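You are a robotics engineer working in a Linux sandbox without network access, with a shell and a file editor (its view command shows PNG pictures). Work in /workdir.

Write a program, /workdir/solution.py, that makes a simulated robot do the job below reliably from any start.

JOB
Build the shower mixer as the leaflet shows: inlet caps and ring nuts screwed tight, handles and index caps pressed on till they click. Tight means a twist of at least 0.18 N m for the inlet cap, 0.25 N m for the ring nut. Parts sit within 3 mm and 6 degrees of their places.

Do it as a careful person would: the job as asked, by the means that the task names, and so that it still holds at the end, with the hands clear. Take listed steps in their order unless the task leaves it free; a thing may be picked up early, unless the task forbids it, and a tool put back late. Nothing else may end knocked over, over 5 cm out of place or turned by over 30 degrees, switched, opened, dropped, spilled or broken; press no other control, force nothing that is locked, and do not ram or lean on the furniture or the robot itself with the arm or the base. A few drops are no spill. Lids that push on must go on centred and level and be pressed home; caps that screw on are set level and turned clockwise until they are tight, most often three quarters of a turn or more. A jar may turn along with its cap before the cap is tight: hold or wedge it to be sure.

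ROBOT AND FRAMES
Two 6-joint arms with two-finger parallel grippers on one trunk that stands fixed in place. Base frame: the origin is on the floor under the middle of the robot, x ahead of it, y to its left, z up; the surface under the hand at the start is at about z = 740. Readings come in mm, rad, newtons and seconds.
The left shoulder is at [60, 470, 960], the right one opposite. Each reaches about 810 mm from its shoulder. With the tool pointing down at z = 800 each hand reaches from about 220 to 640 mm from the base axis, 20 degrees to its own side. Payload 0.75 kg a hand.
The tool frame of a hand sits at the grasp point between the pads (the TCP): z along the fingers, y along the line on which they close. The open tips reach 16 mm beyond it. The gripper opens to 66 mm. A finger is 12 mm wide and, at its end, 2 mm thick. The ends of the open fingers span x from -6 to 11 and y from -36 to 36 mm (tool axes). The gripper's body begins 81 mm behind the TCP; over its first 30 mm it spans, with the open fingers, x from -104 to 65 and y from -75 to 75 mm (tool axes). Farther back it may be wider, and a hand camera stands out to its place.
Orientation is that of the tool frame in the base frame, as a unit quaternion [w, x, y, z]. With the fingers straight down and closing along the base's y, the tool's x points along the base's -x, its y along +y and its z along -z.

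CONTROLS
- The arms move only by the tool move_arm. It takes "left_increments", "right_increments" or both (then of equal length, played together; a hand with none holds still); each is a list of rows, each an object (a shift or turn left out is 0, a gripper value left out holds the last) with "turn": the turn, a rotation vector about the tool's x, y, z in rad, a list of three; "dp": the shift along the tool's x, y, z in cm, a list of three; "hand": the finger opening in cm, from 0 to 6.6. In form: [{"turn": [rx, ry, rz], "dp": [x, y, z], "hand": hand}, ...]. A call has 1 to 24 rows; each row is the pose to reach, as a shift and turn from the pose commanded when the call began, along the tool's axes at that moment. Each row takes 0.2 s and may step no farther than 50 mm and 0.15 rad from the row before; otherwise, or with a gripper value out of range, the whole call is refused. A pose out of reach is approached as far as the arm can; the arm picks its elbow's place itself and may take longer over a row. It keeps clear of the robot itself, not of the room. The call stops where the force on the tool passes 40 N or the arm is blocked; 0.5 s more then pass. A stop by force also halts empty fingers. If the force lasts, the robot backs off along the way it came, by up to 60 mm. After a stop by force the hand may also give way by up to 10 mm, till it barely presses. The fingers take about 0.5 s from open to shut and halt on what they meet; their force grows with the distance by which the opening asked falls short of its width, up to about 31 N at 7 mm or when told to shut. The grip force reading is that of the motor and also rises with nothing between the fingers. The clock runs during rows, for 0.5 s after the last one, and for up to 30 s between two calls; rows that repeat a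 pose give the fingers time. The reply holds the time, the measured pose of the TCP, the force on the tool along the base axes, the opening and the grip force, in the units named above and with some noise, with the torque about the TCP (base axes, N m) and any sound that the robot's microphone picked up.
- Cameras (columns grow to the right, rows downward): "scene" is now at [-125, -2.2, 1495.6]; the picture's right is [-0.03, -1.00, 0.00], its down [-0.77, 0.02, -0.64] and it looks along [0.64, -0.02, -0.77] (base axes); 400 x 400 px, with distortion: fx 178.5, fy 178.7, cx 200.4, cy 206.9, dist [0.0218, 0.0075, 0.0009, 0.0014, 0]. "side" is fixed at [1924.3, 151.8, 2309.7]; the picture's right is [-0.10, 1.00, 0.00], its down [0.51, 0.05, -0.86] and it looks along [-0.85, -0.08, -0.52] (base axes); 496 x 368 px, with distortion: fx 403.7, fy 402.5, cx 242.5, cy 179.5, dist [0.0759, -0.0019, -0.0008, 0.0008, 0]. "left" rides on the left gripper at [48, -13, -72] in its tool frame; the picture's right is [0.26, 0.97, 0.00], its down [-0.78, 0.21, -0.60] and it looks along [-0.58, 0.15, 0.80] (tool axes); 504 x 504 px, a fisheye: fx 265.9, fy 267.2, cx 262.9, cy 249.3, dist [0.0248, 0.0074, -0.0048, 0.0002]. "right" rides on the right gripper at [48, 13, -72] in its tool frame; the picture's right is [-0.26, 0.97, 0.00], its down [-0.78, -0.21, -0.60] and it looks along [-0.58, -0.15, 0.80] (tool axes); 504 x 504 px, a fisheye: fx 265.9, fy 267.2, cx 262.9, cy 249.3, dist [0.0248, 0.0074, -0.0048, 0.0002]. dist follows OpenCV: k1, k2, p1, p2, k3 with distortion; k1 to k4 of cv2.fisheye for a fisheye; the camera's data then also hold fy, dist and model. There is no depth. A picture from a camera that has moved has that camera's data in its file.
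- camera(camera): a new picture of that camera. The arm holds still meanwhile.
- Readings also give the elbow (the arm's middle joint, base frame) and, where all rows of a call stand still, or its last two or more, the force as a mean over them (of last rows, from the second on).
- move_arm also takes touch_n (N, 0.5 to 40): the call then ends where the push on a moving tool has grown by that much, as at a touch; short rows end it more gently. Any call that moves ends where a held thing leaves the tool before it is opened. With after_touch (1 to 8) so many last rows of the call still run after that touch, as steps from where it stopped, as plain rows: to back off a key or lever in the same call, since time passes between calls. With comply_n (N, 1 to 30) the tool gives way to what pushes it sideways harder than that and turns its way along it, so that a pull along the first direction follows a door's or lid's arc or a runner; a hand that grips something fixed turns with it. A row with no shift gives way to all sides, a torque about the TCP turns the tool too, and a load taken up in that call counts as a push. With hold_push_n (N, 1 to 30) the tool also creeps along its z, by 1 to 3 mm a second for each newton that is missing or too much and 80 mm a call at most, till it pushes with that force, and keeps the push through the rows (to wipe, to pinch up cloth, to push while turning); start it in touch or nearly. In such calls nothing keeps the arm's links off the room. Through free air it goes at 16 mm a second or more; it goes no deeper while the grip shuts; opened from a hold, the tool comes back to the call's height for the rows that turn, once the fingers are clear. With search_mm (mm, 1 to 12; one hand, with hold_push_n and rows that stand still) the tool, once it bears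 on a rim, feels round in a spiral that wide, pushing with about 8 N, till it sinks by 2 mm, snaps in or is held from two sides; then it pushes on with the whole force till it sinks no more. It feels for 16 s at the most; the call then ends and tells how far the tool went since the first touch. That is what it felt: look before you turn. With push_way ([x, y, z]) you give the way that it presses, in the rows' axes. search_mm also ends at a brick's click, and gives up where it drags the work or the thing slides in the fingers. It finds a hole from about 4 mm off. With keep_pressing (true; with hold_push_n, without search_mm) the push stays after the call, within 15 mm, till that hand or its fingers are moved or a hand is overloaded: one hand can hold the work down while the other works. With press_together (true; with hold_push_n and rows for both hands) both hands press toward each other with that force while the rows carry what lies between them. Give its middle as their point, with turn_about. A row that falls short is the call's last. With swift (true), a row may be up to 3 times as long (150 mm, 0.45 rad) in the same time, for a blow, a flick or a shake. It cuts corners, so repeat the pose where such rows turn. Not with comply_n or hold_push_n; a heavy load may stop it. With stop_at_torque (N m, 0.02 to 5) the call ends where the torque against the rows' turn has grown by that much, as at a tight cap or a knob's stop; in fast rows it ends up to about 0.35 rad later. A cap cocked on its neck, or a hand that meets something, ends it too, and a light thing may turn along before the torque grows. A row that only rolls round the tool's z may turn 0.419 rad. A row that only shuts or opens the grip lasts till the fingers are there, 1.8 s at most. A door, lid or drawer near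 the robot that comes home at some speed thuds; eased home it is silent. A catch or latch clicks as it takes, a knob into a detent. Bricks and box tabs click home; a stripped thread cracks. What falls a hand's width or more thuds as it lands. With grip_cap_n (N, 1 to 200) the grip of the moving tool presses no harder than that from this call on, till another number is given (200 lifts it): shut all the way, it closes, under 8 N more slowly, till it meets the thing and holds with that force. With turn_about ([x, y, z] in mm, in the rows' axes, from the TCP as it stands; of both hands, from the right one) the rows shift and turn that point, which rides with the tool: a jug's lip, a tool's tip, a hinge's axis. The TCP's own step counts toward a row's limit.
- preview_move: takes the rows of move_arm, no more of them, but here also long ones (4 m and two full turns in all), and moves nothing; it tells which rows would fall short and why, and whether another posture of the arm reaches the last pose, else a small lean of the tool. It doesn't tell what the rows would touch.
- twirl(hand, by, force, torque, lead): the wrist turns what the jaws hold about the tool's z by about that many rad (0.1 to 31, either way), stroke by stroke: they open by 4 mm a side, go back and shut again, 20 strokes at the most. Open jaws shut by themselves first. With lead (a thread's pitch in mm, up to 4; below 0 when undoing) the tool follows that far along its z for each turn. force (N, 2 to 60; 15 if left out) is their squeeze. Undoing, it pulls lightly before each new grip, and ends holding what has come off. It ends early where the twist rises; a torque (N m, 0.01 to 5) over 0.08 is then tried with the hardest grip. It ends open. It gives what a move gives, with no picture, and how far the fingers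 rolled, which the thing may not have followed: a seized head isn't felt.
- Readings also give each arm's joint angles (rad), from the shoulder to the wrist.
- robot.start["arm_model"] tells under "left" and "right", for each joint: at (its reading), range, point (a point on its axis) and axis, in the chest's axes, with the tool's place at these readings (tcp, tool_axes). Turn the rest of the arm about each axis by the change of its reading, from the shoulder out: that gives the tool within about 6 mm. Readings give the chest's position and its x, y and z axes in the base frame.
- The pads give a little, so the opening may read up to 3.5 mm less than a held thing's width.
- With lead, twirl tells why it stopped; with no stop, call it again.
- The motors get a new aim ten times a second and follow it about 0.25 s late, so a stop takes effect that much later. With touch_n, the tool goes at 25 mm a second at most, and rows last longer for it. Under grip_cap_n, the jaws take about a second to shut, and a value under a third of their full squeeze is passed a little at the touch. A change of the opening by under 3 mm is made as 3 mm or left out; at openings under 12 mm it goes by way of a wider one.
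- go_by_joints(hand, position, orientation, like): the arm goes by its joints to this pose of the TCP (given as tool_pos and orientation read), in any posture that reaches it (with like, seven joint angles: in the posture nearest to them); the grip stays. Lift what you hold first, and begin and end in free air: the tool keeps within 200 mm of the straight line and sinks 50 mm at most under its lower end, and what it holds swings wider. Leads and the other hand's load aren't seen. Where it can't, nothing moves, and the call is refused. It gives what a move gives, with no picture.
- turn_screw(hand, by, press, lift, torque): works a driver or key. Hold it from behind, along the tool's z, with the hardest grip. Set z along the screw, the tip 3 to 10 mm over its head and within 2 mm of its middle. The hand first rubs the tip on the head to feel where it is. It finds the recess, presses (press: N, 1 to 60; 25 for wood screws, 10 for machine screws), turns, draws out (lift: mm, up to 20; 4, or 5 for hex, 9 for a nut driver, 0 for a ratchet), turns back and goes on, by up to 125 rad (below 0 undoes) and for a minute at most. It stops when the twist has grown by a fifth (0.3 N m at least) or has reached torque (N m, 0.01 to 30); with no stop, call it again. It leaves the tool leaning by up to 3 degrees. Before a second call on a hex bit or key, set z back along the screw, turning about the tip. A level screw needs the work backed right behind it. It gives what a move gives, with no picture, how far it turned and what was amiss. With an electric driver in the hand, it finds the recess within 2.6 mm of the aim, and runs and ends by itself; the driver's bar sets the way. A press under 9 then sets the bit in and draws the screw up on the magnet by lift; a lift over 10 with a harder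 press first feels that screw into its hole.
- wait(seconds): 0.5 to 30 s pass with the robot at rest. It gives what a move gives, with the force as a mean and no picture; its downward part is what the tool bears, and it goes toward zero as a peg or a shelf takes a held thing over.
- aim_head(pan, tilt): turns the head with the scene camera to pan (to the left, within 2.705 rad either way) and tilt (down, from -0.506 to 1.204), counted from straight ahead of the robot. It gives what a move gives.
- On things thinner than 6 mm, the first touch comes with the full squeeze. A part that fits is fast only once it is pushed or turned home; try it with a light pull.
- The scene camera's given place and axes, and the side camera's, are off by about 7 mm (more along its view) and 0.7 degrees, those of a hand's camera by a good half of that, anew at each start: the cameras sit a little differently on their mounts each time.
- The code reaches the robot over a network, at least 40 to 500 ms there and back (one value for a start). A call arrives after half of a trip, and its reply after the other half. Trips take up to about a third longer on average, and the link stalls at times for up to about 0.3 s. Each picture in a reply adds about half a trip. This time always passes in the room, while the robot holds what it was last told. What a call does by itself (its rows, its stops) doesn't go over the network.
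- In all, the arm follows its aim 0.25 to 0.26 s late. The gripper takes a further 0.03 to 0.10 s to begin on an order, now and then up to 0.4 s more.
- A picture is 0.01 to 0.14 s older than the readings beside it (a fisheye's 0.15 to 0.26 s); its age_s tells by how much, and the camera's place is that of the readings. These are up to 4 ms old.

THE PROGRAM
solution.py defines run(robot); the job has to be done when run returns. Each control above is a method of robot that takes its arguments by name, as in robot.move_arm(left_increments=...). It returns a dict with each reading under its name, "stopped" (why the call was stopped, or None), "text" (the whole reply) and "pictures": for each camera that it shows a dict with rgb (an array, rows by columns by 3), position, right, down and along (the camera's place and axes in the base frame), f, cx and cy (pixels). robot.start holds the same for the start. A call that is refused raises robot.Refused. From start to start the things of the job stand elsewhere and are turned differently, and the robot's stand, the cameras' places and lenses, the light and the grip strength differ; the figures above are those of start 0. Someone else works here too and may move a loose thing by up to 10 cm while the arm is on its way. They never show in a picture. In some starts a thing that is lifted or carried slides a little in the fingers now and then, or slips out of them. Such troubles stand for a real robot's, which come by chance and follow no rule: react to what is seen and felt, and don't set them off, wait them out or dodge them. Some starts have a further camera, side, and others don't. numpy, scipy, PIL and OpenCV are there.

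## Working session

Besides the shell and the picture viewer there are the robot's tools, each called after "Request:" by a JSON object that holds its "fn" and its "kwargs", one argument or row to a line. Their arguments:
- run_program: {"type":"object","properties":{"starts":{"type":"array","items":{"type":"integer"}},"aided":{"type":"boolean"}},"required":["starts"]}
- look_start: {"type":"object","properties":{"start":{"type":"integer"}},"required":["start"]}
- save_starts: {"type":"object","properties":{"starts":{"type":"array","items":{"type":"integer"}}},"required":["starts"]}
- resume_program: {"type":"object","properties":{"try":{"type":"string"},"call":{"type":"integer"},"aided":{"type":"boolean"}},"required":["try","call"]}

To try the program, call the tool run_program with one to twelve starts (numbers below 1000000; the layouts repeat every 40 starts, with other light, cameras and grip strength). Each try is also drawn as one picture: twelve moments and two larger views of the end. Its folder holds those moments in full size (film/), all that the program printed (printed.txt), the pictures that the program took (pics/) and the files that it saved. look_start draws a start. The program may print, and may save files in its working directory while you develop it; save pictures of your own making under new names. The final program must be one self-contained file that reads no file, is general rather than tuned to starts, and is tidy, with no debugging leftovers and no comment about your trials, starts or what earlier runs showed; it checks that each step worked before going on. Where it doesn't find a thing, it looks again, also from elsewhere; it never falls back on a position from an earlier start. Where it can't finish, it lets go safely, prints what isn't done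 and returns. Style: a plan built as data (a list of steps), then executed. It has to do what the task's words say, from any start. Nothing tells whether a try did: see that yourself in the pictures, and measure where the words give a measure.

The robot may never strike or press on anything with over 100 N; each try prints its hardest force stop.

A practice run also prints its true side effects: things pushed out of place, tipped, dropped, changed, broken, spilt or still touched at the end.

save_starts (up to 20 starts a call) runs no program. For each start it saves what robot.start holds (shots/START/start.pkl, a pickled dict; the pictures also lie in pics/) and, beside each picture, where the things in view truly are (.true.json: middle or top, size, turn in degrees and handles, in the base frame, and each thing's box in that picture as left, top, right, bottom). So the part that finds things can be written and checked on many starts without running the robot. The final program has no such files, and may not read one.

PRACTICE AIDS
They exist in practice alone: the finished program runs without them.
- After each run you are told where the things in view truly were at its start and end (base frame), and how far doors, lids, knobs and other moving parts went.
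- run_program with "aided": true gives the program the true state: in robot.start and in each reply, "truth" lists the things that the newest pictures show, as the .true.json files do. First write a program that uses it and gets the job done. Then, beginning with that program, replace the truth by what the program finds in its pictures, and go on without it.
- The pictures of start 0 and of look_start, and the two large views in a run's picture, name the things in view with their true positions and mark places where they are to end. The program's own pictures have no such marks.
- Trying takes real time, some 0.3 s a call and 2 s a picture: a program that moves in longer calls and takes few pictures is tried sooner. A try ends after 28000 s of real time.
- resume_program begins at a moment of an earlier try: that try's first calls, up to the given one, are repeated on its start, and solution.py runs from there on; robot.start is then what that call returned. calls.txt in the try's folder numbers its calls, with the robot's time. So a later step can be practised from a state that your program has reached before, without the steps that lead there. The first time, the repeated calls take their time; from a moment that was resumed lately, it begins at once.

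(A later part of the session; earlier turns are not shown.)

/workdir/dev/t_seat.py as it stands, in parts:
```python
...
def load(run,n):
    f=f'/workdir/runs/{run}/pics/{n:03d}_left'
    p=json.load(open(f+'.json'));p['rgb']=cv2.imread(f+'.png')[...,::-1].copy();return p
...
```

```bash
cd /workdir; awk '$1>=243 && $1<=262' runs/033_start54/log.txt | cut -c1-200; sed -n 244,263p runs/033_start54/calls.txt | cut -c1-260; cat src/e_arm.py
```

```text
243       sees blue cartridge 0.40 [289. 265.] inlet cap 0.31 [451. 226.] mesh strainer 0.26 [456. 400.]
249    lying [ 0.7 -0.3] [289.4 264.6 752.6] [-7.2 -7.  -0.2]
251    lying 0.42 [-0.1 -0.2 -0.6]
252    astray [  1.7  95.   12.6 -54.1 -69.4  69.9]
260       settle 6 [  0.7   1.9 -23.4] [ 13.3  -2.3 -10.1] [-0.8  0.3  3.1]
261    straddle [ -24.1   48.  -183. ] [-0.5 -1.1  4.3]
261 TROUBLE the fingers do not get down beside the blue cartridge [([271.0, 242.0, 751.0], 'tilt', 90)]
244 585.0 s move_arm
245 588.0 s move_arm
246 588.4 s camera
247 593.4 s move_arm
248 598.1 s move_arm
249 598.4 s camera
250 603.6 s move_arm
251 603.9 s camera
252 605.3 s move_arm
253 606.4 s go_by_joints
254 607.4 s move_arm
255 608.4 s move_arm
256 609.4 s move_arm
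257 610.5 s move_arm
258 611.5 s move_arm
259 612.5 s move_arm
260 613.5 s move_arm
261 617.0 s move_arm
262 620.3 s move_arm
263 623.5 s move_arm


# ---------------------------------------------------------------- arms

JOINTS = [0, 1, 3, 4, 5, 6]
UNROLLED = np.array([1, 1, 1, 1, 1, 0])
ASTRAY = np.array([15, 45, 35, 18, 25, 25]) / 1000
DOWN = np.diag([-1.0, 1.0, -1.0])
OPEN = 66.0
REACH = 550.0
TIPS = np.array([3.1, 0.0, 16.0])


class Trouble(Exception):
    """Something did not go as it should; the message says what."""


class Chain:
    """The kinematics of one arm as its motors read."""

    def __init__(self, start, side):
        model = start["arm_model"][side]
        chest = pose(nearest_rotation(np.array(start["chest axes"]).T), start["chest position"])
        self.rest = np.array(model["at"])[JOINTS]
        self.low, self.high = (np.array(model["range"])[JOINTS] + [0.04, -0.04]).T
        self.points = apply(chest, np.array(model["point"])[JOINTS])
        self.axes = unit(np.array(model["axis"])[JOINTS] @ chest[:3, :3].T)
        self.tool = chest @ pose(nearest_rotation(np.array(model["tool_axes"]).T), model["tcp"])

    def forward(self, q):
        """The tool's pose, and its shift and turn along the base axes for each joint."""
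        T, axes, points = np.eye(4), [], []
        for axis, point, angle in zip(self.axes, self.points, q - self.rest):
            axes.append(T[:3, :3] @ axis)
            points.append(apply(T, point))
            R = rot(axis * angle)
            T = T @ pose(R, point - R @ point)
        T = T @ self.tool
        return T, np.vstack([np.cross(axes, T[:3, 3] - points).T, np.array(axes).T])

    def solve(self, goal, q):
        """The joint angles near q that reach a pose, or None."""
        weight = np.repeat([1, 200], 3)
        for _ in range(50):
            T, J = self.forward(q)
            miss, J = between(T, goal) * weight, J * weight[:, None]
            if np.abs(miss).max() < 0.01:
                return q
            step = np.linalg.solve(J.T @ J + 4 * np.eye(6), J.T @ miss)
            q = q + step * min(1, 0.3 / np.abs(step).max())
            q = np.r_[np.clip(q, self.low, self.high)[:5], wrap(q[5])]
        return None


def between(a, b):
    """The shift and turn from pose a to pose b along the base axes."""
    return np.r_[b[:3, 3] - a[:3, 3], rotvec(b[:3, :3] @ a[:3, :3].T)]


class Arm:
    """One arm with its hand and camera.

    The motors' readings are off by an angle at each joint. A Kalman filter learns these angles, the
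    height and lean of the arm's mount and the body's place from pictures of the body; all poses
    that go in and out are true ones. Friction makes each joint trail its aim, which is made up for."""

    def __init__(self, robot, side):
        self.robot, self.side = robot, side
        self.way = 1 if side == "left" else -1
        self.chain = Chain(robot.start, side)
        self.shoulder = self.chain.points[1]
        self.state = np.zeros(12)
        self.doubt = np.diag(np.array([.01, .025, .025, .06, .035, .06, 3, .004, .004, 100, 100, 1]) ** 2)
        self.trail = np.array([[-2, -42, -11, -2, -4, -2], [2, -4, 3, 2, 3, 2]]) / 1000
        self.heading = np.ones(6, int)
        self.clicked, self.adrift = False, True
        self.take(robot.start)
        self.aim = self.q.copy()
        self.commanded = self.chain.forward(self.aim)[0]
        self.mount = inv(self.commanded) @ View(robot.start["pictures"][side]).given
        self.white = None

    # readings

    def take(self, reply):
        self.stopped = reply.get("stopped")
        self.clicked |= bool(re.search("heard:.*(snap|click)", reply.get("text", "")))
        self.gap = reply[self.side + "_finger_gap"]
        self.force = np.array(reply[self.side + "_force"], float)
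        self.moment = np.array(reply[self.side + "_moment"], float)
        q = np.array(reply[self.side + "_joint angles"])[JOINTS]
        read = pose(quat_matrix(reply[self.side + "_orientation"]), reply[self.side + "_tool_pos"])
        T, J = self.chain.forward(q)
        weight = np.repeat([0.08, 0.001], 3) ** -2.0
        self.q = q + np.linalg.solve(J.T * weight @ J + np.eye(6) / 0.0007 ** 2, J.T * weight @ between(T, read))

    @staticmethod
    def footing(state):
        return pose(None, (400, 0, TABLE + state[6])) @ pose(rot([*state[7:9], 0])) @ pose(None, (-400, 0, -TABLE))

    def place(self, q, state=None):
        state = self.state if state is None else state
        return self.footing(state) @ self.chain.forward(q + state[:6])[0]

    @property
    def tool(self):
        return self.place(self.q)

    def joints_for(self, T, near=None):
        offsets = self.state[:6]
        q = self.chain.solve(inv(self.footing(self.state)) @ T, (self.q if near is None else near) + offsets)
        if q is None or (q - offsets < self.chain.low - 0.03).any() or (q - offsets > self.chain.high + 0.03).any():
            return None
        return q - offsets

    def bearing(self, p):
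        return math.atan2(p[1] - self.shoulder[1], p[0] - self.shoulder[0])

    def stretch(self, T):
        """How far the wrist is from the shoulder with the tool at this pose."""
        return norm(apply(T, (0, 0, -200)) - self.shoulder)

    def over(self, p, swing=0.0, back=0.0, reach=REACH, lean=0.0):
        """The tool pointing at a point from this far back, swung round from the arm's own bearing and
        leaning about its closing axis no more than its reach asks for."""
        upright = pose(rot(EZ * (self.bearing(p) + swing)) @ DOWN, p)
        for angle in np.arange(lean, 1.0, 0.02):
            T = upright @ pose(rot(-EY * angle * np.sign(math.cos(swing)))) @ pose(None, -EZ * back)
            if self.stretch(T) < reach:
                break
        return T

    # motion

    def play(self, aims, hand=None, **options):
        """One call of move_arm through these joint aims; hand is one opening or one for each aim."""
        back = inv(self.commanded)
        poses = [self.chain.forward(q)[0] for q in aims]
        rows = [{"dp": (d[:3] / 10).tolist(), "turn": d[3:].tolist()} for d in (twist(back @ T) for T in poses)]
        if hand is not None:
            for row, gap in zip(rows, np.broadcast_to(hand, len(rows))):
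                row["hand"] = float(np.clip(gap, 0, OPEN)) / 10
        return self.send(rows, aims[-1], **options)

    def send(self, rows, aim, **options):
        self.take(self.robot.move_arm(**{self.side + "_increments": rows}, **options))
        self.adrift |= bool(self.stopped)
        self.aim = (self.q if self.stopped else aim).copy()
        self.commanded = self.chain.forward(self.aim)[0]
        return not self.stopped

    def roll_to(self, angle):
        """Turn the last joint alone to an angle."""
        while abs(angle - self.aim[5]) > 0.01:
            by = np.clip(angle - self.aim[5], -2.9, 2.9)
            n = math.ceil(abs(by) / 0.4)
            self.heading[5] = by > 0
            if not self.send([{"turn": [0, 0, -by * (k + 1) / n]} for k in range(n)], self.aim + by * (1 - UNROLLED)):
                raise Trouble(f"the {self.side} wrist was stopped: {self.stopped}")

    def resync(self):
        """At first and after a stop the commanded pose is not known; a move by joints, in free air, sets it."""
        if not self.adrift:
            return
        aim = self.q + self.trail.mean(0)
        T = self.chain.forward(aim)[0]
        quaternion = Rotation.from_matrix(T[:3, :3]).as_quat()[[3, 0, 1, 2]]
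        with suppress(self.robot.Refused):
            self.take(self.robot.go_by_joints(hand=self.side, position=T[:3, 3].tolist(),
                                              orientation=quaternion.tolist(), like=np.insert(aim, 2, 0).tolist()))
            self.aim, self.commanded, self.adrift = aim, T, bool(self.stopped)

    def ahead(self, q, change):
        """The aim that brings the joints to q when they come there by this change."""
        self.heading = np.where(np.abs(change) > 2e-4, change > 0, self.heading).astype(int)
        return q + self.trail[self.heading, range(6)]

    def route(self, goals, step, turn):
        """Joint angles along straight lines through the goals, or None where they are out of reach."""
        path = [self.q]
        for goal in goals:
            start, end = path[-1], self.joints_for(goal, path[-1])
            if end is None:
                return None
            T = self.place(start * UNROLLED)
            d = between(T, self.place(end * UNROLLED))
            n = max(1, math.ceil(max(norm(d[:3]) / step, (norm(d[3:]) + abs(end[5] - start[5])) / turn)))
            for k in np.arange(1, n + 1) / n:
                q = self.joints_for(pose(rot(d[3:] * k) @ T[:3, :3], T[:3, 3] + d[:3] * k), path[-1] * UNROLLED)
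                if q is None:
                    return None
                path.append(np.r_[q[:5], start[5] + k * (end[5] - start[5])])
        return path

    def follow(self, path, hand=None, rest=2, **options):
        """Go along a path of joint angles; tells whether its end was reached without a stop."""
        aims = [self.aim]
        for a, b in zip(path, path[1:]):
            aim = self.ahead(b, b - a)
            d = between(self.chain.forward(aims[-1])[0], self.chain.forward(aim)[0])
            n = math.ceil(max(norm(d[:3]) / 45, norm(d[3:]) / 0.14, 1e-6))
            aims += list(np.linspace(aims[-1], aim, n + 1)[1:])
        aims = aims[1:] + aims[-1:] * rest
        calls = np.array_split(aims, math.ceil(len(aims) / 22))
        return all(self.play(rows, hand, **options) for rows in calls)

    def push(self, *goals, step=3.0, turn=0.12, hand=None):
        """Move through the goals in straight lines; the tool may bear on something."""
        path = self.route(goals, step, turn)
        if path is None:
            raise Trouble(f"the {self.side} arm cannot reach {goals[-1][:3, 3].round()}")
        if not self.follow(path, hand):
            raise Trouble(f"the {self.side} arm was stopped: {self.stopped}")
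        return path

    def go(self, *goals, step=25.0, hand=None):
        """Move through free air. Joints that end far from their aim tell that the commanded pose is not
        the one reckoned with, as after a row that fell short."""
        path = self.push(*goals, step=step, hand=hand)
        if (np.abs(self.aim - self.q - self.trail.mean(0)) > ASTRAY).any():
            log('   astray', (self.aim - self.q - self.trail.mean(0)) * 1000)  # DEV
            self.adrift = True
            self.resync()
            self.push(goals[-1], step=step)
        else:
            self.learn_trail(path[max(len(path) - 3, 0)])

    def learn_trail(self, before):
        """Learn how far the joints trail from those that have just come from these angles."""
        for j in np.flatnonzero((self.q - before) * (2 * self.heading - 1) > 0.003):
            way = self.heading[j]
            news = np.clip(self.aim[j] - self.q[j] - self.trail[way, j], -0.01, 0.01)
            self.trail[:, j] += news * np.where([way == 0, way == 1], 0.35, 0.15)
        self.trail += np.outer([-0.5, 0.5], np.maximum(0.002 - (self.trail[1] - self.trail[0]), 0))

    def settle(self, goal, across=0.9, along=1.2, tilt=0.02, spin=0.06, point=(0, 0, 16), tries=12):
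        """Creep till a point of the tool is where the goal pose has it, or the tool bears on something."""
        stuck = np.zeros(6)
        scale = np.array([across, across, along, tilt, tilt, spin])
        for left in range(tries, -1, -1):
            T, J = self.chain.forward(self.q + self.state[:6])
            J[:3] += np.cross(J[3:].T, T[:3, :3] @ point).T
            miss = between(self.tool @ pose(None, point), goal @ pose(None, point))
            worst = max(norm(miss[:2]) / across, abs(miss[2]) / along, norm(miss[3:5]) / tilt, abs(miss[5]) / spin)
            if worst < 1 + 0.1 * max(0, tries - left - 4) or not left or self.force[2] > 18:
                log('      settle', tries - left, miss[:3], miss[3:] * 1000, self.force)  # DEV
                return
            A, b = J / scale[:, None], miss / scale
            step = self.fewest_joints(A, b)
            before, way = self.q, (step > 0).astype(int)
            turned = (way != self.heading) & (step != 0)
            stuck[turned] = 0
            aim = np.where(turned, self.q + 0.75 * self.trail[way, range(6)] + 0.25 * self.trail[1 - way, range(6)],
                           self.aim) + step + np.sign(step) * stuck
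            self.heading = np.where(step != 0, way, self.heading)
            if not self.play([(self.aim + aim) / 2, aim]):
                raise Trouble(f"the {self.side} arm was stopped: {self.stopped}")
            stuck = np.where(np.abs(self.q - before) < 0.3 * np.abs(step), stuck + 0.001, 0)

    @staticmethod
    def fewest_joints(A, b):
        """The joint step that best makes up a miss, given that each joint that moves adds scatter."""
        best = (np.inf, None)
        for code in range(1, 64):
            used = [j for j in range(6) if code >> j & 1]
            step = np.zeros(6)
            step[used] = np.linalg.solve(A[:, used].T @ A[:, used], A[:, used].T @ b)
            cost = ((b - A @ step) ** 2).sum() + (A[:, used] ** 2).sum() * 0.0012 ** 2
            best = min(best, (cost, step), key=lambda pair: pair[0])
        return best[1]

    def shut(self):
        self.play([self.aim] * 4, 0)

    def release(self, gap):
        """Stop pushing or pulling, then open the fingers."""
        easy = self.q + self.trail.mean(0)
        self.play(list(np.linspace(self.aim, easy, 4)[1:]))
        self.play([self.aim] * 2, gap)

    # camera

    def look(self):
        """A picture with the fingers masked and the camera's true pose."""
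        view = View(self.robot.camera(camera=self.side)["pictures"][self.side], self.white)
        view.q, view.gap = self.q, self.gap
        view.pose = self.tool @ self.mount
        view.bare = view.blind.copy()
        view.blind |= finger_mask(view, self.mount, self.gap)
        return view

    def find_fingers(self, view):
        """Learn how the camera sits on the hand from where the open fingers show."""
        masked, view.blind = view.blind, view.bare
        fit = view.fit(finger_shape(view.gap, self.mount[:3, 3]), inv(self.mount), loose(5, 0.007),
                       (12, 10, 8, 6, 4, 3, 2, 1.2, 0.8))
        view.blind = masked
        if fit.support < 0.6:
            return False
        self.mount, self.white = inv(fit.pose), view.white
        view.pose = self.place(view.q) @ self.mount
        view.blind = view.bare | finger_mask(view, self.mount, view.gap)
        return True

    def body_seen(self, q, state):
        return inv(self.place(q, state) @ self.mount) @ flat_pose(*state[9:11], TABLE, state[11])

    def forget_body(self, T):
        self.state[9:] = *T[:2, 3], yaw_of(T)
        self.doubt[9:], self.doubt[:, 9:] = 0, 0
        self.doubt[9:, 9:] = np.diag([50.0, 50.0, 0.5]) ** 2

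    def calibrate(self, view, fit):
        """One update of the filter from a fit of the body; returns how surprising it was."""
        noise = np.linalg.inv(fit.info + loose(20, 0.2)) + np.linalg.inv(loose(0.25, 0.0015))
        state, tiny = self.state, np.r_[[1e-5] * 6, 1e-2, 1e-5, 1e-5, 1e-2, 1e-2, 1e-5]
        for _ in range(3):
            miss = twist(inv(fit.pose) @ self.body_seen(view.q, state))
            misses = np.array([twist(inv(fit.pose) @ self.body_seen(view.q, state + d)) for d in np.diag(tiny)])
            H = (misses - miss).T / tiny
            spread = np.linalg.inv(H @ self.doubt @ H.T + noise)
            news = H @ (state - self.state) - miss
            state = self.state + self.doubt @ H.T @ spread @ news
        surprise = float(news @ spread @ news)
        if surprise < 40:
            self.state, self.doubt = state, self.doubt - self.doubt @ H.T @ spread @ H @ self.doubt
            view.pose = self.place(view.q) @ self.mount
        return surprise


class Wrench:
    """A hand that turns a threaded part about the upright axis through a point at its fingertips."""

    def __init__(self, arm, name, point):
        self.arm, self.name, self.point = arm, name, point
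        self.kind, self.heading, self.zero = KINDS[name], arm.bearing(point), 0.0
        self.zero = self.joints(0.0)[5]

    def at(self, wrist, z=0.0):
        """The tool's pose on the axis for an angle of the last joint."""
        return pose(rot(EZ * (self.heading + wrist - self.zero)) @ DOWN, self.point + EZ * z) @ pose(None, -TIPS)

    def joints(self, wrist, z=0.0):
        q = self.arm.joints_for(self.at(wrist, z))
        if q is None:
            raise Trouble(f"the {self.name} cannot be reached from straight above")
        return q

    def come_down(self):
        above = self.at(self.zero, self.kind.height + 8)
        self.arm.go(above, hand=self.kind.width + 16)
        self.arm.settle(above, 2.5, 4, tries=5)

    def grip(self, wrist):
        arm = self.arm
        arm.push(self.at(arm.q[5]), step=5)
        arm.roll_to(wrist + 0.05)
        arm.push(self.at(wrist))
        arm.settle(self.at(wrist))
        arm.shut()
        log('   regrip', arm.gap)  # DEV
        self.centred()

    def ungrip(self):
        self.arm.play([self.arm.aim] * 2, self.kind.width + 16)

    def centred(self):
        """Learn where the axis is from the shut fingers; tells whether the part is still well between them."""
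        if abs(self.arm.gap - self.kind.width + 1) > 3:
            raise Trouble(f"the fingers do not hold the {self.name}")
        tool = self.arm.tool
        along, across = (apply(tool, TIPS) - self.point) @ tool[:3, :2]
        self.point = self.point + 0.4 * across * tool[:3, 1] * [1, 1, 0]
        log('         drift', along, across, self.arm.q[5], self.arm.moment[2], self.arm.gap, self.arm.force)  # DEV
        return abs(along) < 4.5

    def turn(self, start, by, pace, **options):
        """Turn clockwise; tells whether that went without a stop and left the grip sound."""
        wrists = np.linspace(start, start - by, math.ceil(by / pace) + 1)
        through = self.arm.follow([self.joints(wrist, -1.5) for wrist in wrists], **options)
        return self.centred() and through

    def stroke(self):
        """Grip, turn as far as the wrist goes and let go; tells whether the part turned freely."""
        self.grip(2.8)
        free = all(self.turn(start, 0.875, 0.13, rest=0, stop_at_torque=0.12) and self.arm.moment[2] < 0.2
                   for start in 2.8 - 0.875 * np.arange(6))
        self.ungrip()
        return free

    def strain(self):
        """Grip, turn a little and slowly and let go; returns the greatest twist felt."""
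        self.grip(self.zero + 0.2)
        felt = []
        for start in self.zero + 0.2 - 0.075 * np.arange(7):
            sound = self.turn(start, 0.075, 0.02)
            felt.append(self.arm.moment[2])
            if not sound:
                break
        self.ungrip()
        return max(felt)
```

```bash
cd /workdir; cat dev/harness.py; ls runs/033_start54 | head -20
```

```text
import pickle, time, os
np.set_printoptions(suppress=True, linewidth=250, precision=1)
LOGF = open('log.txt', 'w'); SHOTS = []; TAG = ['']; PLAYS = []; REC = []; RESUME = {}; KNOWN = {}
def log(*a):
    print(REC[0].n if REC else 0, *[round(float(x), 2) if isinstance(x, (float, np.floating)) else x for x in a], file=LOGF, flush=True)
class Rec:
    def __init__(s, robot): s.r = robot; s.start = robot.start; s.Refused = robot.Refused; s.n = 0; s.truth = {}; s.note(robot.start)
    def note(s, r):
        s.last = r; s.clock = r['clock'] if 'clock' in r else s.clock
        seen = {}
        for t in r.get('truth') or []: seen.setdefault(t['name'], []).append(t)
        s.truth.update(seen)
        for name, ts in seen.items():
            if name not in KINDS and name != 'mixer body' and 'tray' not in name: continue
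            for t in ts:
                old = KNOWN.setdefault(name, [])
                if not any(norm(np.array(t['centre']) - c) < 5 for c in old):
                    if len(old) >= (2 if name in ('mesh strainer', 'inlet cap', 'ring nut', 'chrome sleeve') else 1) and (t['foot_top_z'][0] < 750 or name not in KINDS): log('MOVED', name, t['centre'], t['foot_top_z'], 'tilt', t['tilt'], 'from', old[0])
                    if t['foot_top_z'][0] < 750 or name not in KINDS: old.append(np.array(t['centre']))
    def __getattr__(s, name):
        f = getattr(s.r, name)
        def g(**kw):
            s.n += 1; r = f(**kw); s.note(r)
            if name != 'camera':
                extra = [l for l in r['text'].split('\n') if not l.startswith(('clock', 'left', 'right', 'chest', 'head', 'stops so far'))]
                if extra or r['stopped']: log('   CALL', name, {k: v for k, v in kw.items() if k in ('stop_at_torque',)}, '|', ' / '.join(extra)[:200])
            return r
        return g
_look = Arm.look
def _rec_look(self):
    v = _look(self)
    pic = {k: x for k, x in self.robot.last['pictures'][self.side].items() if k != 'rgb'}
    SHOTS.append(dict(pic=pic, truth=self.robot.last.get('truth'), pose=v.pose, gap=v.gap, white=v.white, mount=self.mount, side=self.side, tag=TAG[0], call=self.robot.n, q=v.q, fits=[], built=list(BUILT), body=JOB[0].body.get(self.side)))
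    return v
Arm.look = _rec_look
BUILT = []; JOB = []
def show(name, shape, fit): SHOTS[-1]['fits'].append((name, fit.pose))
_send = Arm.send
def _rec_send(self, rows, aim, **o):
    r = _send(self, rows, aim, **o)
    PLAYS.append(dict(side=self.side, aim=aim.copy(), q=self.q.copy(), F=self.force.copy(), M=self.moment.copy(), J=self.chain.forward(self.q)[1], tool=self.tool, tag=TAG[0], call=self.robot.n, stopped=self.stopped, gap=self.gap, o=o, clock=self.robot.clock, trail=self.trail.copy()))
    return r
Arm.send = _rec_send
def true_pose(t): return flat_pose(t['centre'][0], t['centre'][1], t['foot_top_z'][0], math.radians(t['yaw']))
def truth_of(name): return [(t['centre'], t['yaw']) for t in REC[0].truth.get(name, [])]
def relation(step):
    T = REC[0].truth
    if not step.at or 'mixer body' not in T or step.part not in T: return ''
    B = true_pose(T['mixer body'][0]); p = apply(B, (*step.at, 0))
    t = min(T[step.part], key=lambda t: norm(t['centre'][:2] - p[:2]))
    return f"TRUE off {apply(inv(B), t['centre'])[:2] - step.at} z {np.array(t['foot_top_z']) - 740} tilt {t['tilt']} yaw {t['yaw']} body {B[:2, 3]} {math.degrees(yaw_of(B)):.0f}"
def peek(arm, step):
    if REC[0].truth: arm.look(); log('      peek', relation(step))
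def dev_begin(job, left):
    robot = REC[0]; JOB.append(job)
    if RESUME:
        D = RESUME
        robot.n = D['n']; robot.truth = D['truth']
        for side, a in D['arms'].items():
            arm = job.arms[side]; arm.__dict__.update({k: v for k, v in a.items() if k != 'chain'}); arm.chain.__dict__.update(a['chain'])
        if abs(D['clock'] - robot.clock) > 1:
            for arm in job.arms.values(): arm.take(robot.last); arm.aim = arm.q.copy(); arm.adrift = True
        job.body = D['body']; job.surveyed = D['surveyed']; job.landmarks = D['landmarks']; job.parts = {k: [Sighting(*s) for s in v] for k, v in D['parts'].items()}
        left = PLAN[D['done']:]; job.built = PLAN[1:D['done']]; BUILT[:] = [(s.part, s.at) for s in job.built]
    TAG[0] = left[0].part
    return job, left
def dev_step(job, step, left):
    robot = REC[0]; robot.wait(seconds=0.5); done = len(PLAN) - len(left); BUILT[:] = [(s.part, s.at) for s in job.built]
    D = dict(start={k: v for k, v in robot.start.items() if k != 'truth'}, n=robot.n, truth=robot.truth, clock=robot.clock, done=done, body=job.body, surveyed=job.surveyed, landmarks=job.landmarks, parts={k: [tuple(s) for s in v] for k, v in job.parts.items()},
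             arms={k: {**{a: b for a, b in v.__dict__.items() if a != 'robot'}, 'chain': v.chain.__dict__} for k, v in job.arms.items()})
    pickle.dump(D, open(f'ck_{done}.pkl', 'wb'))
    log('DONE', done, step.part, 't=%.0f' % robot.clock, relation(step))
    TAG[0] = left[0].part if left else 'end'
    if done >= STOP_AFTER: left.clear()
RESUME_FILES = []; STOP_AFTER = 99
_run = run
def run(robot):
    REC.append(Rec(robot))
    if robot.start['clock'] > 0.5:
        RESUME.update(min((pickle.load(open(f, 'rb')) for f in RESUME_FILES), key=lambda D: abs(D['clock'] - robot.start['clock']))); REC[0].start = RESUME['start']
    try: _run(REC[0])
    except Exception:
        import traceback; log(traceback.format_exc()); print(traceback.format_exc()[-400:])
    pickle.dump(PLAYS, open('plays.pkl', 'wb')); pickle.dump(SHOTS, open('shots.pkl', 'wb'))
calls.txt
ck_1.pkl
ck_2.pkl
film
film.png
log.txt
pics
plays.pkl
printed.txt
shots.pkl
solution.py
```

```bash
cd /workdir; cat > dev/p1.py <<'E'
import pickle,sys,numpy as np
np.set_printoptions(suppress=True,precision=2,linewidth=200)
P=pickle.load(open(f'runs/{sys.argv[1]}/plays.pkl','rb'))
for p in P:
    if int(sys.argv[2])<=p['call']<=int(sys.argv[3]): print(p['call'],p['aim'],p['q'],p['tool'][:3,3].round(),p['tool'][:3,2],p['F'])
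E
python3 dev/p1.py 033_start54 247 263; echo; python3 dev/p1.py 033_start63 187 203; python3 - <<'E'
import pickle,numpy as np
D=pickle.load(open('runs/033_start54/ck_1.pkl','rb'));c=D['arms']['left']['chain'];print(c['low'],c['high'])
E
```

```text
247 [ 0.81 -0.02  2.19  0.02  0.91 -0.08] [ 0.81  0.01  2.19  0.02  0.91 -0.07] [272. 246. 885.] [ 0.   -0.01 -1.  ] [ 4.5 -6.2 -3.8]
248 [ 0.65  0.14  2.23  0.01  0.74 -1.66] [ 0.65  0.14  2.23  0.02  0.74 -1.66] [308. 283. 835.] [ 0. -0. -1.] [ 1.1 -1.7  4.1]
250 [ 1.13  0.27  2.2  -0.62  0.95 -0.73] [ 1.13  0.27  2.2  -0.62  0.95 -0.73] [272. 249. 829.] [ 0.37  0.36 -0.85] [ 0.2 -2.2  4. ]
252 [ 1.13  0.4   2.21 -0.7   0.83 -0.62] [ 1.13  0.32  2.21 -0.64  0.9  -0.69] [272. 249. 810.] [ 0.37  0.36 -0.85] [ 1.7 -1.6  3.8]
254 [ 1.13  0.4   2.21 -0.7   0.83 -0.62] [ 1.13  0.33  2.21 -0.65  0.89 -0.68] [272. 246. 808.] [ 0.37  0.35 -0.86] [-1.  -0.8  4.3]
255 [ 1.13  0.47  2.22 -0.74  0.78 -0.57] [ 1.13  0.33  2.21 -0.65  0.88 -0.68] [272. 246. 808.] [ 0.37  0.35 -0.86] [-0.3 -0.6  4.5]
256 [ 1.13  0.55  2.23 -0.78  0.72 -0.52] [ 1.13  0.33  2.21 -0.65  0.88 -0.68] [272. 246. 808.] [ 0.37  0.35 -0.86] [-0.8 -0.8  4.3]
257 [ 1.13  0.63  2.23 -0.82  0.68 -0.46] [ 1.13  0.33  2.21 -0.65  0.88 -0.68] [272. 246. 808.] [ 0.37  0.35 -0.86] [ 0.1 -0.1  4.2]
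258 [ 1.13  0.7   2.23 -0.86  0.63 -0.4 ] [ 1.13  0.33  2.21 -0.65  0.88 -0.68] [272. 247. 808.] [ 0.37  0.35 -0.86] [-0.2  0.1  3.8]
259 [ 1.13  0.79  2.23 -0.91  0.58 -0.34] [ 1.13  0.33  2.21 -0.65  0.88 -0.68] [272. 247. 808.] [ 0.37  0.35 -0.86] [-0.9  0.1  3.5]
260 [ 1.13  0.87  2.23 -0.95  0.53 -0.28] [ 1.13  0.33  2.21 -0.65  0.88 -0.68] [272. 247. 808.] [ 0.37  0.35 -0.86] [-0.8  0.3  3.1]
261 [ 1.13  0.48  2.19 -0.74  0.78 -0.56] [ 1.16  0.1   1.97 -0.6   1.19 -0.84] [297. 201. 942.] [ 0.47  0.27 -0.84] [-0.5 -1.1  4.3]
262 [ 0.74  0.19  1.81 -0.36  1.06 -0.44] [ 0.8   0.08  1.34 -0.34  1.5  -0.54] [ 401.  220. 1118.] [ 0.38  0.11 -0.92] [-8.2  8.1 -5.4]
263 [0.34 0.46 1.42 0.02 1.13 0.06] [0.37 0.41 0.86 0.06 1.61 0.11] [ 531.  280. 1108.] [ 0.21 -0.12 -0.97] [-16.2   5.9  -9.8]

187 [ 0.73  0.13  2.04 -0.01  0.98 -0.59] [ 0.74  0.12  2.05 -0.01  0.98 -0.58] [315. 240. 882.] [ 0.  0. -1.] [-7.6  6.2 -0.7]
188 [ 0.61  0.3   1.99 -0.01  0.86 -2.14] [ 0.62  0.3   1.99 -0.01  0.86 -2.14] [363. 256. 834.] [-0.  0. -1.] [ 0.9 -2.   3.6]
190 [ 0.89  0.09  2.11 -0.47  0.89 -1.54] [ 0.88  0.11  2.11 -0.46  0.9  -1.55] [334. 246. 884.] [ 0.31  0.16 -0.94] [ 6.8 -7.6 -2.5]
191 [ 1.03  0.23  2.28 -0.9   0.71 -1.02] [ 1.03  0.22  2.28 -0.89  0.72 -1.02] [316. 241. 829.] [ 0.5   0.16 -0.85] [ 1.3 -2.2  3.9]
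193 [ 1.02  0.36  2.29 -1.05  0.62 -0.82] [ 1.03  0.29  2.28 -0.97  0.67 -0.92] [317. 240. 806.] [ 0.5   0.15 -0.85] [ 0.1 -3.2  3.1]
195 [ 1.03  0.36  2.27 -1.05  0.62 -0.82] [ 1.03  0.3   2.28 -0.99  0.65 -0.89] [318. 239. 805.] [ 0.5   0.14 -0.85] [ 0.2 -0.3  4.9]
196 [ 1.03  0.42  2.27 -1.1   0.6  -0.76] [ 1.03  0.3   2.29 -0.99  0.65 -0.89] [318. 239. 804.] [ 0.5   0.14 -0.85] [0.2 0.4 4.4]
197 [ 1.03  0.48  2.27 -1.15  0.58 -0.7 ] [ 1.03  0.3   2.29 -0.99  0.65 -0.89] [318. 239. 804.] [ 0.5   0.14 -0.85] [ 0.2 -0.3  4.8]
198 [ 1.03  0.53  2.27 -1.2   0.56 -0.64] [ 1.03  0.3   2.29 -0.99  0.65 -0.89] [318. 239. 804.] [ 0.5   0.14 -0.85] [-1.4 -0.2  4. ]
199 [ 1.03  0.59  2.27 -1.25  0.54 -0.58] [ 1.03  0.3   2.29 -0.99  0.65 -0.89] [318. 239. 804.] [ 0.5   0.14 -0.85] [0.1 1.  4.7]
200 [ 1.03  0.65  2.27 -1.31  0.51 -0.51] [ 1.03  0.3   2.29 -0.99  0.65 -0.89] [317. 239. 804.] [ 0.5   0.14 -0.85] [-1.3  0.7  4. ]
201 [ 1.03  0.71  2.27 -1.36  0.49 -0.44] [ 1.03  0.3   2.29 -0.99  0.65 -0.89] [317. 239. 804.] [ 0.5   0.14 -0.85] [-1.2 -0.4  3.3]
202 [ 1.03  0.45  2.27 -1.15  0.59 -0.7 ] [ 1.05  0.1   2.19 -0.88  0.81 -1.06] [335. 215. 896.] [ 0.59  0.09 -0.8 ] [-2.5  1.7  2.5]
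203 [ 0.65  0.23  1.86 -0.4   0.89 -0.48] [ 0.68  0.04  1.65 -0.36  1.17 -0.58] [ 433.  252. 1044.] [ 0.43  0.06 -0.9 ] [-8.3  6.3 -4.4]
[-3.01433 -1.77514  0.07491 -3.01433 -1.7926  -3.01433] [3.01433 1.18173 3.06669 3.01433 2.15911 3.01433]
```

```bash
cd /workdir; grep -c astray runs/0{26,27,29,30,31}_*/log.txt | grep -v ":0" | head; cat dev/v4.py; python3 dev/v4.py 033_start63:143 033_start63:140 033_start63:137 033_start63:382 2>&1 | tail -3
```

```text
runs/026_start50/log.txt:2
runs/026_start53/log.txt:1
runs/026_start54/log.txt:1
runs/026_start55/log.txt:1
runs/026_start56/log.txt:3
runs/026_start57/log.txt:3
runs/026_start58/log.txt:1
runs/026_start59/log.txt:1
runs/026_start60/log.txt:1
runs/026_start61/log.txt:1
from common import *
ims=[]
for a in sys.argv[1:]:
    run,call=a.split(':')
    for s in shots(run):
        if s['call']==int(call):
            v=mkview(s);it=[(BODY if n=='body' else KINDS[n].shape,T) for n,T in s['fits']]
            ims.append(draw(v,it[-1:],(130,90,400,360),2));ims.append(draw(v,[],(130,90,400,360),2))
mont(ims,'m.png',2)
```

View /workdir/dev/m.png

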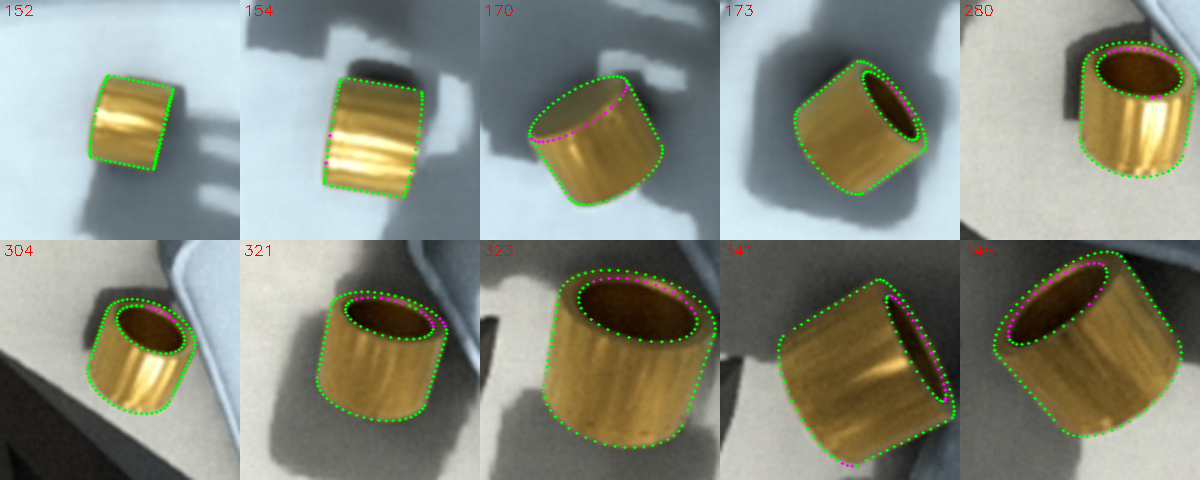

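```bash
cd /workdir; ls -la dev/m.png m.png; grep -B1 -A2 astray runs/026_start5[67]/log.txt | cut -c1-220
```

```text
-rw-r--r-- 1 agent agent  698997 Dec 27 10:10 dev/m.png
-rw-r--r-- 1 agent agent 2600317 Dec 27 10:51 m.png
runs/026_start56/log.txt-589    twists 0.6 0.64
runs/026_start56/log.txt:590    astray [ -0.6  -5.9   4.2  -1.    2.2 -29.5]
runs/026_start56/log.txt-594       body fit 0.59 697 [-0.2  0.1  0.1 -0.3]
runs/026_start56/log.txt-594    height 47.9 0.65 100 [0.47, 0.46, 0.46, 0.45, 0.37] TRUE off [ 0.2 -0. ] z [47. 63.] tilt 0 yaw 179.0 body [317.   7.] 11
--
runs/026_start56/log.txt-714    twists 0.34 0.4
runs/026_start56/log.txt:715    astray [ -1.3 -14.   23.2   2.6 -17.4 -31. ]
runs/026_start56/log.txt-719       body fit 0.54 684 [ 0.1  1.2 -0.2  0.5]
runs/026_start56/log.txt-719    height 47.0 0.69 102 [0.59, 0.58, 0.58, 0.57, 0.54] TRUE off [-0.2  0. ] z [47. 63.] tilt 0 yaw -176.0 body [317.   8.] 11
--
runs/026_start56/log.txt-790       held fit 0.58 0.5 [ 0.2 -0.1 -0.8 -0.1  0.4  0. ] 43.5
runs/026_start56/log.txt:791    astray [  3.9   9.   30.8  -1.5 -25.4   3.7]
runs/026_start56/log.txt-794       held fit 0.58 0.58 [-0.2  0.   0.1 -0.1 -0.2 -0. ] 43.5
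runs/026_start56/log.txt-794       body fit 0.6 591 [ 0.2 -0.3 -0.7  0. ]
--
runs/026_start57/log.txt-398    twists 0.38 0.35
runs/026_start57/log.txt:399    astray [ -1.1  -0.9  -7.    0.    7.3 -28.8]
runs/026_start57/log.txt-403       body fit 0.58 580 [-0.   0.  -0.4  0.2]
runs/026_start57/log.txt-403    height 33.05 0.82 93 [0.55, 0.54, 0.54, 0.22] TRUE off [ 0.8 -0.4] z [33. 54.] tilt 0 yaw -159.0 body [303.  23.] 150
--
runs/026_start57/log.txt-594    twists 0.59 0.56
runs/026_start57/log.txt:595    astray [ -0.3  -1.9   4.4  -1.2  -2.8 -28.6]
runs/026_start57/log.txt-599       body fit 0.58 676 [ 0.1  0.3 -0.1 -0.1]
runs/026_start57/log.txt-599    height 47.24 0.86 101 [0.62, 0.62, 0.62, 0.61, 0.61] TRUE off [-0.5 -0.3] z [47. 63.] tilt 0 yaw -170.0 body [302.  24.] 150
--
runs/026_start57/log.txt-722    twists 0.5 0.41
runs/026_start57/log.txt:723    astray [  1.6   1.7  -2.1  -0.    1.2 -26.4]
runs/026_start57/log.txt-727       body fit 0.65 818 [-0.1 -0.1  0.1 -0. ]
runs/026_start57/log.txt-727    height 47.58 0.65 103 [0.41, 0.41, 0.4, 0.31, 0.15] TRUE off [-0.3 -0.2] z [47. 63.] tilt 0 yaw 178.0 body [302.  24.] 150
```

```bash
cd /workdir; python3 -c "
from PIL import Image
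im=Image.open('m.png');print(im.size);im.resize((im.width*2//3,im.height*2//3)).save('dev/m.png')"; rm m.png
```

```text
(1080, 2160)
```

View /workdir/dev/m.png

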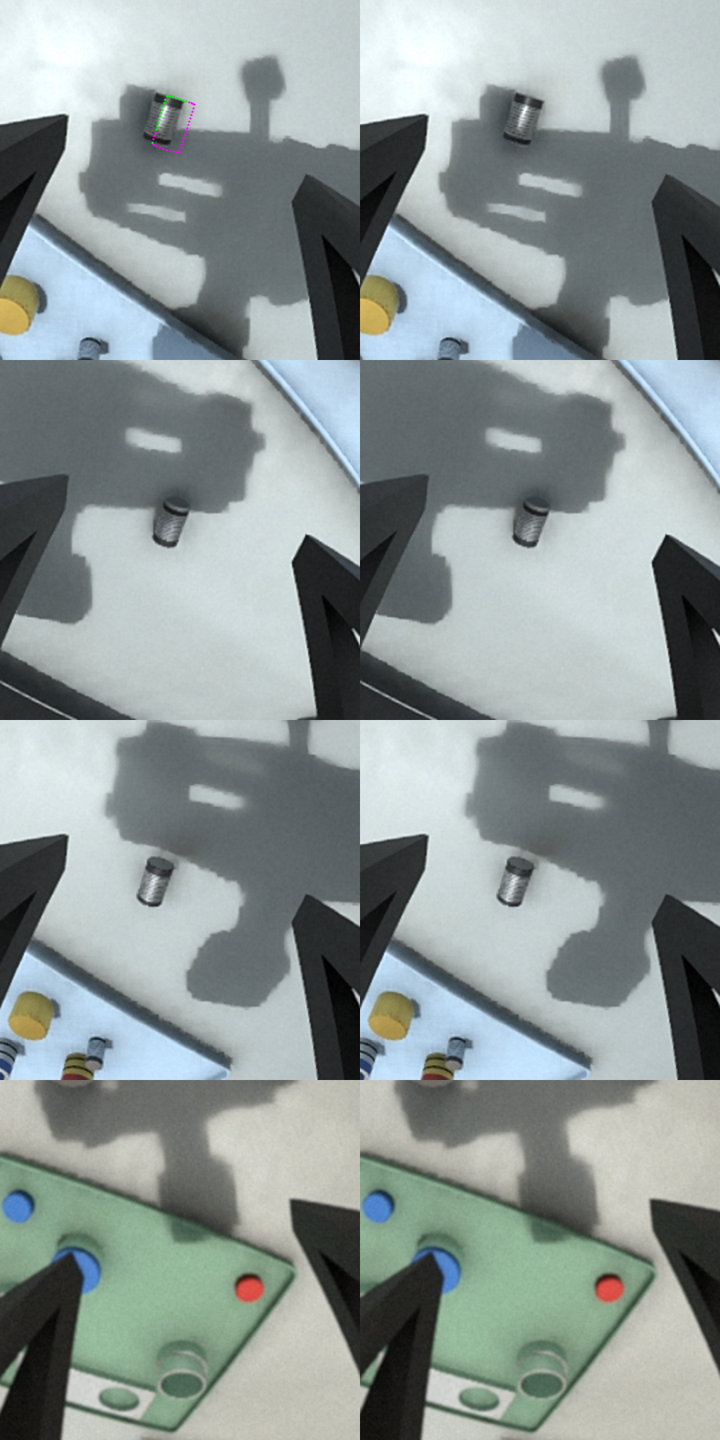

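```bash
cd /workdir; grep -H -E "MOVED|slipped" runs/0{1,2}*/log.txt | grep -v "mixer body" | cut -c1-170 | tail -50; grep -H . runs/028_*/printed.txt | cut -c1-150
```

```text
runs/023_start77/log.txt:356 MOVED inlet cap [515.0, 359.0, 754.0] [744.0, 765.0] tilt 0 from [466. 292. 754.]
runs/023_start77/log.txt:859 MOVED cover plate [320.0, -222.0, 745.0] [740.0, 751.0] tilt 0 from [ 613. -282.  749.]
runs/023_start77/log.txt:874 MOVED cover plate [324.0, -219.0, 745.0] [740.0, 751.0] tilt 0 from [ 613. -282.  749.]
runs/024_start41/log.txt:95 MOVED mesh strainer [518.0, 385.0, 755.0] [744.0, 766.0] tilt 0 from [460. 421. 755.]
runs/024_start41/log.txt:807 MOVED cover plate [304.0, -201.0, 745.0] [740.0, 751.0] tilt 0 from [ 635. -257.  749.]
runs/024_start42/log.txt:729 MOVED cover plate [309.0, -215.0, 745.0] [740.0, 751.0] tilt 0 from [ 610. -306.  749.]
runs/024_start43/log.txt:766 MOVED cover plate [314.0, -214.0, 745.0] [740.0, 750.0] tilt 0 from [ 614. -316.  749.]
runs/024_start43/log.txt:843 MOVED blue handle [498.0, -354.0, 760.0] [744.0, 775.0] tilt 0 from [ 452. -347.  759.]
runs/024_start43/log.txt:844 MOVED blue handle [538.0, -360.0, 759.0] [744.0, 775.0] tilt 0 from [ 452. -347.  759.]
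runs/024_start44/log.txt:758 MOVED cover plate [309.0, -211.0, 745.0] [740.0, 750.0] tilt 0 from [ 630. -284.  749.]
runs/024_start45/log.txt:755 MOVED cover plate [313.0, -213.0, 746.0] [740.0, 752.0] tilt 1 from [ 613. -261.  749.]
runs/024_start46/log.txt:741 MOVED cover plate [571.0, -231.0, 749.0] [744.0, 754.0] tilt 0 from [ 618. -276.  749.]
runs/024_start46/log.txt:769 MOVED cover plate [309.0, -210.0, 746.0] [740.0, 751.0] tilt 1 from [ 618. -276.  749.]
runs/024_start47/log.txt:738 MOVED cover plate [302.0, -204.0, 745.0] [740.0, 750.0] tilt 0 from [ 631. -251.  749.]
runs/024_start47/log.txt:748 MOVED cover plate [306.0, -201.0, 745.0] [740.0, 750.0] tilt 0 from [ 631. -251.  749.]
runs/024_start48/log.txt:90 MOVED mesh strainer [480.0, 352.0, 755.0] [744.0, 766.0] tilt 0 from [458. 329. 755.]
runs/024_start48/log.txt:759 MOVED cover plate [311.0, -209.0, 746.0] [740.0, 752.0] tilt 1 from [ 625. -360.  749.]
runs/024_start49/log.txt:457 MOVED red cartridge [328.0, 242.0, 771.0] [740.0, 803.0] tilt 4 from [603. 373. 774.]
runs/024_start49/log.txt:867 MOVED cover plate [314.0, -210.0, 745.0] [740.0, 751.0] tilt 0 from [ 682. -225.  749.]
runs/024_start49/log.txt:880 MOVED cover plate [318.0, -207.0, 745.0] [740.0, 750.0] tilt 0 from [ 682. -225.  749.]
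runs/024_start50/log.txt:859 MOVED cover plate [426.0, -229.0, 765.0] [744.0, 786.0] tilt 35 from [ 620. -271.  749.]
runs/024_start50/log.txt:859 MOVED red index cap [470.0, -183.0, 749.0] [744.0, 755.0] tilt 0 from [ 431. -175.  749.]
runs/024_start51/log.txt:795 MOVED cover plate [311.0, -211.0, 745.0] [740.0, 751.0] tilt 1 from [ 671. -194.  749.]
runs/024_start51/log.txt:808 MOVED cover plate [315.0, -208.0, 745.0] [740.0, 750.0] tilt 0 from [ 671. -194.  749.]
runs/024_start51/log.txt:842 MOVED red handle [512.0, -185.0, 759.0] [744.0, 775.0] tilt 0 from [ 507. -177.  759.]
runs/024_start52/log.txt:742 MOVED cover plate [316.0, -220.0, 745.0] [740.0, 750.0] tilt 0 from [ 630. -303.  749.]
runs/025_start50/log.txt:927 MOVED cover plate [313.0, -226.0, 747.0] [740.0, 754.0] tilt 2 from [ 426. -229.  765.]
runs/026_start50/log.txt:458 MOVED ring nut [569.0, 397.0, 752.0] [744.0, 760.0] tilt 0 from [620. 370. 752.]
runs/026_start50/log.txt:787 MOVED cover plate [319.0, -217.0, 745.0] [740.0, 750.0] tilt 0 from [ 620. -271.  749.]
runs/026_start53/log.txt:90 MOVED mesh strainer [438.0, 332.0, 755.0] [744.0, 766.0] tilt 0 from [458. 408. 755.]
runs/026_start53/log.txt:767 MOVED cover plate [312.0, -209.0, 745.0] [740.0, 750.0] tilt 0 from [ 620. -288.  749.]
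runs/026_start54/log.txt:728 MOVED cover plate [314.0, -218.0, 745.0] [740.0, 750.0] tilt 0 from [ 626. -278.  749.]
runs/026_start55/log.txt:778 MOVED cover plate [319.0, -218.0, 745.0] [740.0, 750.0] tilt 0 from [ 614. -250.  749.]
runs/026_start56/log.txt:770 MOVED chrome sleeve [570.0, -203.0, 762.0] [744.0, 780.0] tilt 0 from [ 599. -136.  762.]
runs/026_start56/log.txt:771 MOVED chrome sleeve [567.0, -209.0, 762.0] [744.0, 780.0] tilt 0 from [ 599. -136.  762.]
runs/026_start56/log.txt:829 MOVED cover plate [328.0, -225.0, 746.0] [740.0, 752.0] tilt 1 from [ 671. -228.  749.]
runs/026_start57/log.txt:808 MOVED cover plate [319.0, -213.0, 745.0] [740.0, 750.0] tilt 0 from [ 637. -278.  749.]
runs/026_start57/log.txt:819 MOVED cover plate [324.0, -210.0, 745.0] [740.0, 750.0] tilt 0 from [ 637. -278.  749.]
runs/026_start58/log.txt:63 MOVED mesh strainer [510.0, 283.0, 755.0] [744.0, 766.0] tilt 0 from [456. 318. 755.]
runs/026_start58/log.txt:214 MOVED inlet cap [434.0, 85.0, 754.0] [737.0, 770.0] tilt 90 from [456. 208. 754.]
runs/026_start59/log.txt:799 MOVED cover plate [312.0, -208.0, 745.0] [740.0, 750.0] tilt 0 from [ 629. -254.  749.]
runs/026_start60/log.txt:726 MOVED cover plate [310.0, -216.0, 745.0] [740.0, 751.0] tilt 0 from [ 619. -298.  749.]
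runs/026_start61/log.txt:764 MOVED cover plate [313.0, -210.0, 746.0] [740.0, 751.0] tilt 0 from [ 688. -336.  749.]
runs/026_start62/log.txt:707 MOVED cover plate [309.0, -209.0, 745.0] [740.0, 751.0] tilt 0 from [ 617. -269.  749.]
runs/026_start63/log.txt:722 MOVED cover plate [309.0, -204.0, 746.0] [740.0, 751.0] tilt 1 from [ 632. -272.  749.]
runs/027_start58/log.txt:63 MOVED mesh strainer [504.0, 274.0, 755.0] [744.0, 766.0] tilt 0 from [456. 318. 755.]
runs/027_start58/log.txt:64 MOVED mesh strainer [514.0, 265.0, 755.0] [744.0, 766.0] tilt 0 from [456. 318. 755.]
runs/027_start58/log.txt:65 MOVED mesh strainer [522.0, 257.0, 755.0] [744.0, 766.0] tilt 0 from [456. 318. 755.]
runs/027_start58/log.txt:171 MOVED inlet cap [459.0, 212.0, 754.0] [744.0, 765.0] tilt 0 from [456. 208. 754.]
runs/027_start90/log.txt:149 MOVED inlet cap [453.0, 302.0, 758.0] [742.0, 774.0] tilt 90 from [456. 311. 754.]
runs/028_start210/printed.txt:inlet cap: the left arm was stopped: stopped in row 6 (left hand): the held thing left the tool; the commanded pose is n
runs/028_start210/printed.txt:red index cap: the red index cap is no longer where it was
runs/028_start210/printed.txt:The mixer is built.
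runs/028_start211/printed.txt:inlet cap: the inlet cap sits too high
runs/028_start211/printed.txt:inlet cap: the fingers do not get down beside the inlet cap
runs/028_start211/printed.txt:inlet cap: the left arm was stopped: stopped in row 2 (left hand): the force on the tool passed its limit at 40 N (the r
runs/028_start211/printed.txt:inlet cap: the fingers do not hold the inlet cap
runs/028_start211/printed.txt:inlet cap: the fingers do not hold the inlet cap
runs/028_start211/printed.txt:inlet cap: the inlet cap cannot be reached from straight above
runs/028_start211/printed.txt:Not done: inlet cap, inlet cap, red cartridge, blue cartridge, ring nut, ring nut, chrome sleeve, chrome sleeve, cover p
runs/028_start217/printed.txt:The mixer is built.
runs/028_start218/printed.txt:The mixer is built.
runs/028_start232/printed.txt:ring nut: the left arm was stopped: stopped in row 5 (left hand): the held thing left the tool; the commanded pose is no
runs/028_start232/printed.txt:ring nut: the ring nut is no longer where it was
runs/028_start232/printed.txt:The mixer is built.
runs/028_start233/printed.txt:The mixer is built.
runs/028_start234/printed.txt:The mixer is built.
runs/028_start235/printed.txt:The mixer is built.
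runs/028_start236/printed.txt:cover plate: the right arm was stopped: stopped in row 13 (right hand): the held thing left the tool; the commanded pose
runs/028_start236/printed.txt:The mixer is built.
runs/028_start237/printed.txt:The mixer is built.
runs/028_start238/printed.txt:The mixer is built.
runs/028_start239/printed.txt:inlet cap: the inlet cap sits too high
runs/028_start239/printed.txt:inlet cap: the left arm was stopped: stopped in row 6 (left hand): the held thing left the tool; the commanded pose is n
runs/028_start239/printed.txt:The mixer is built.
```

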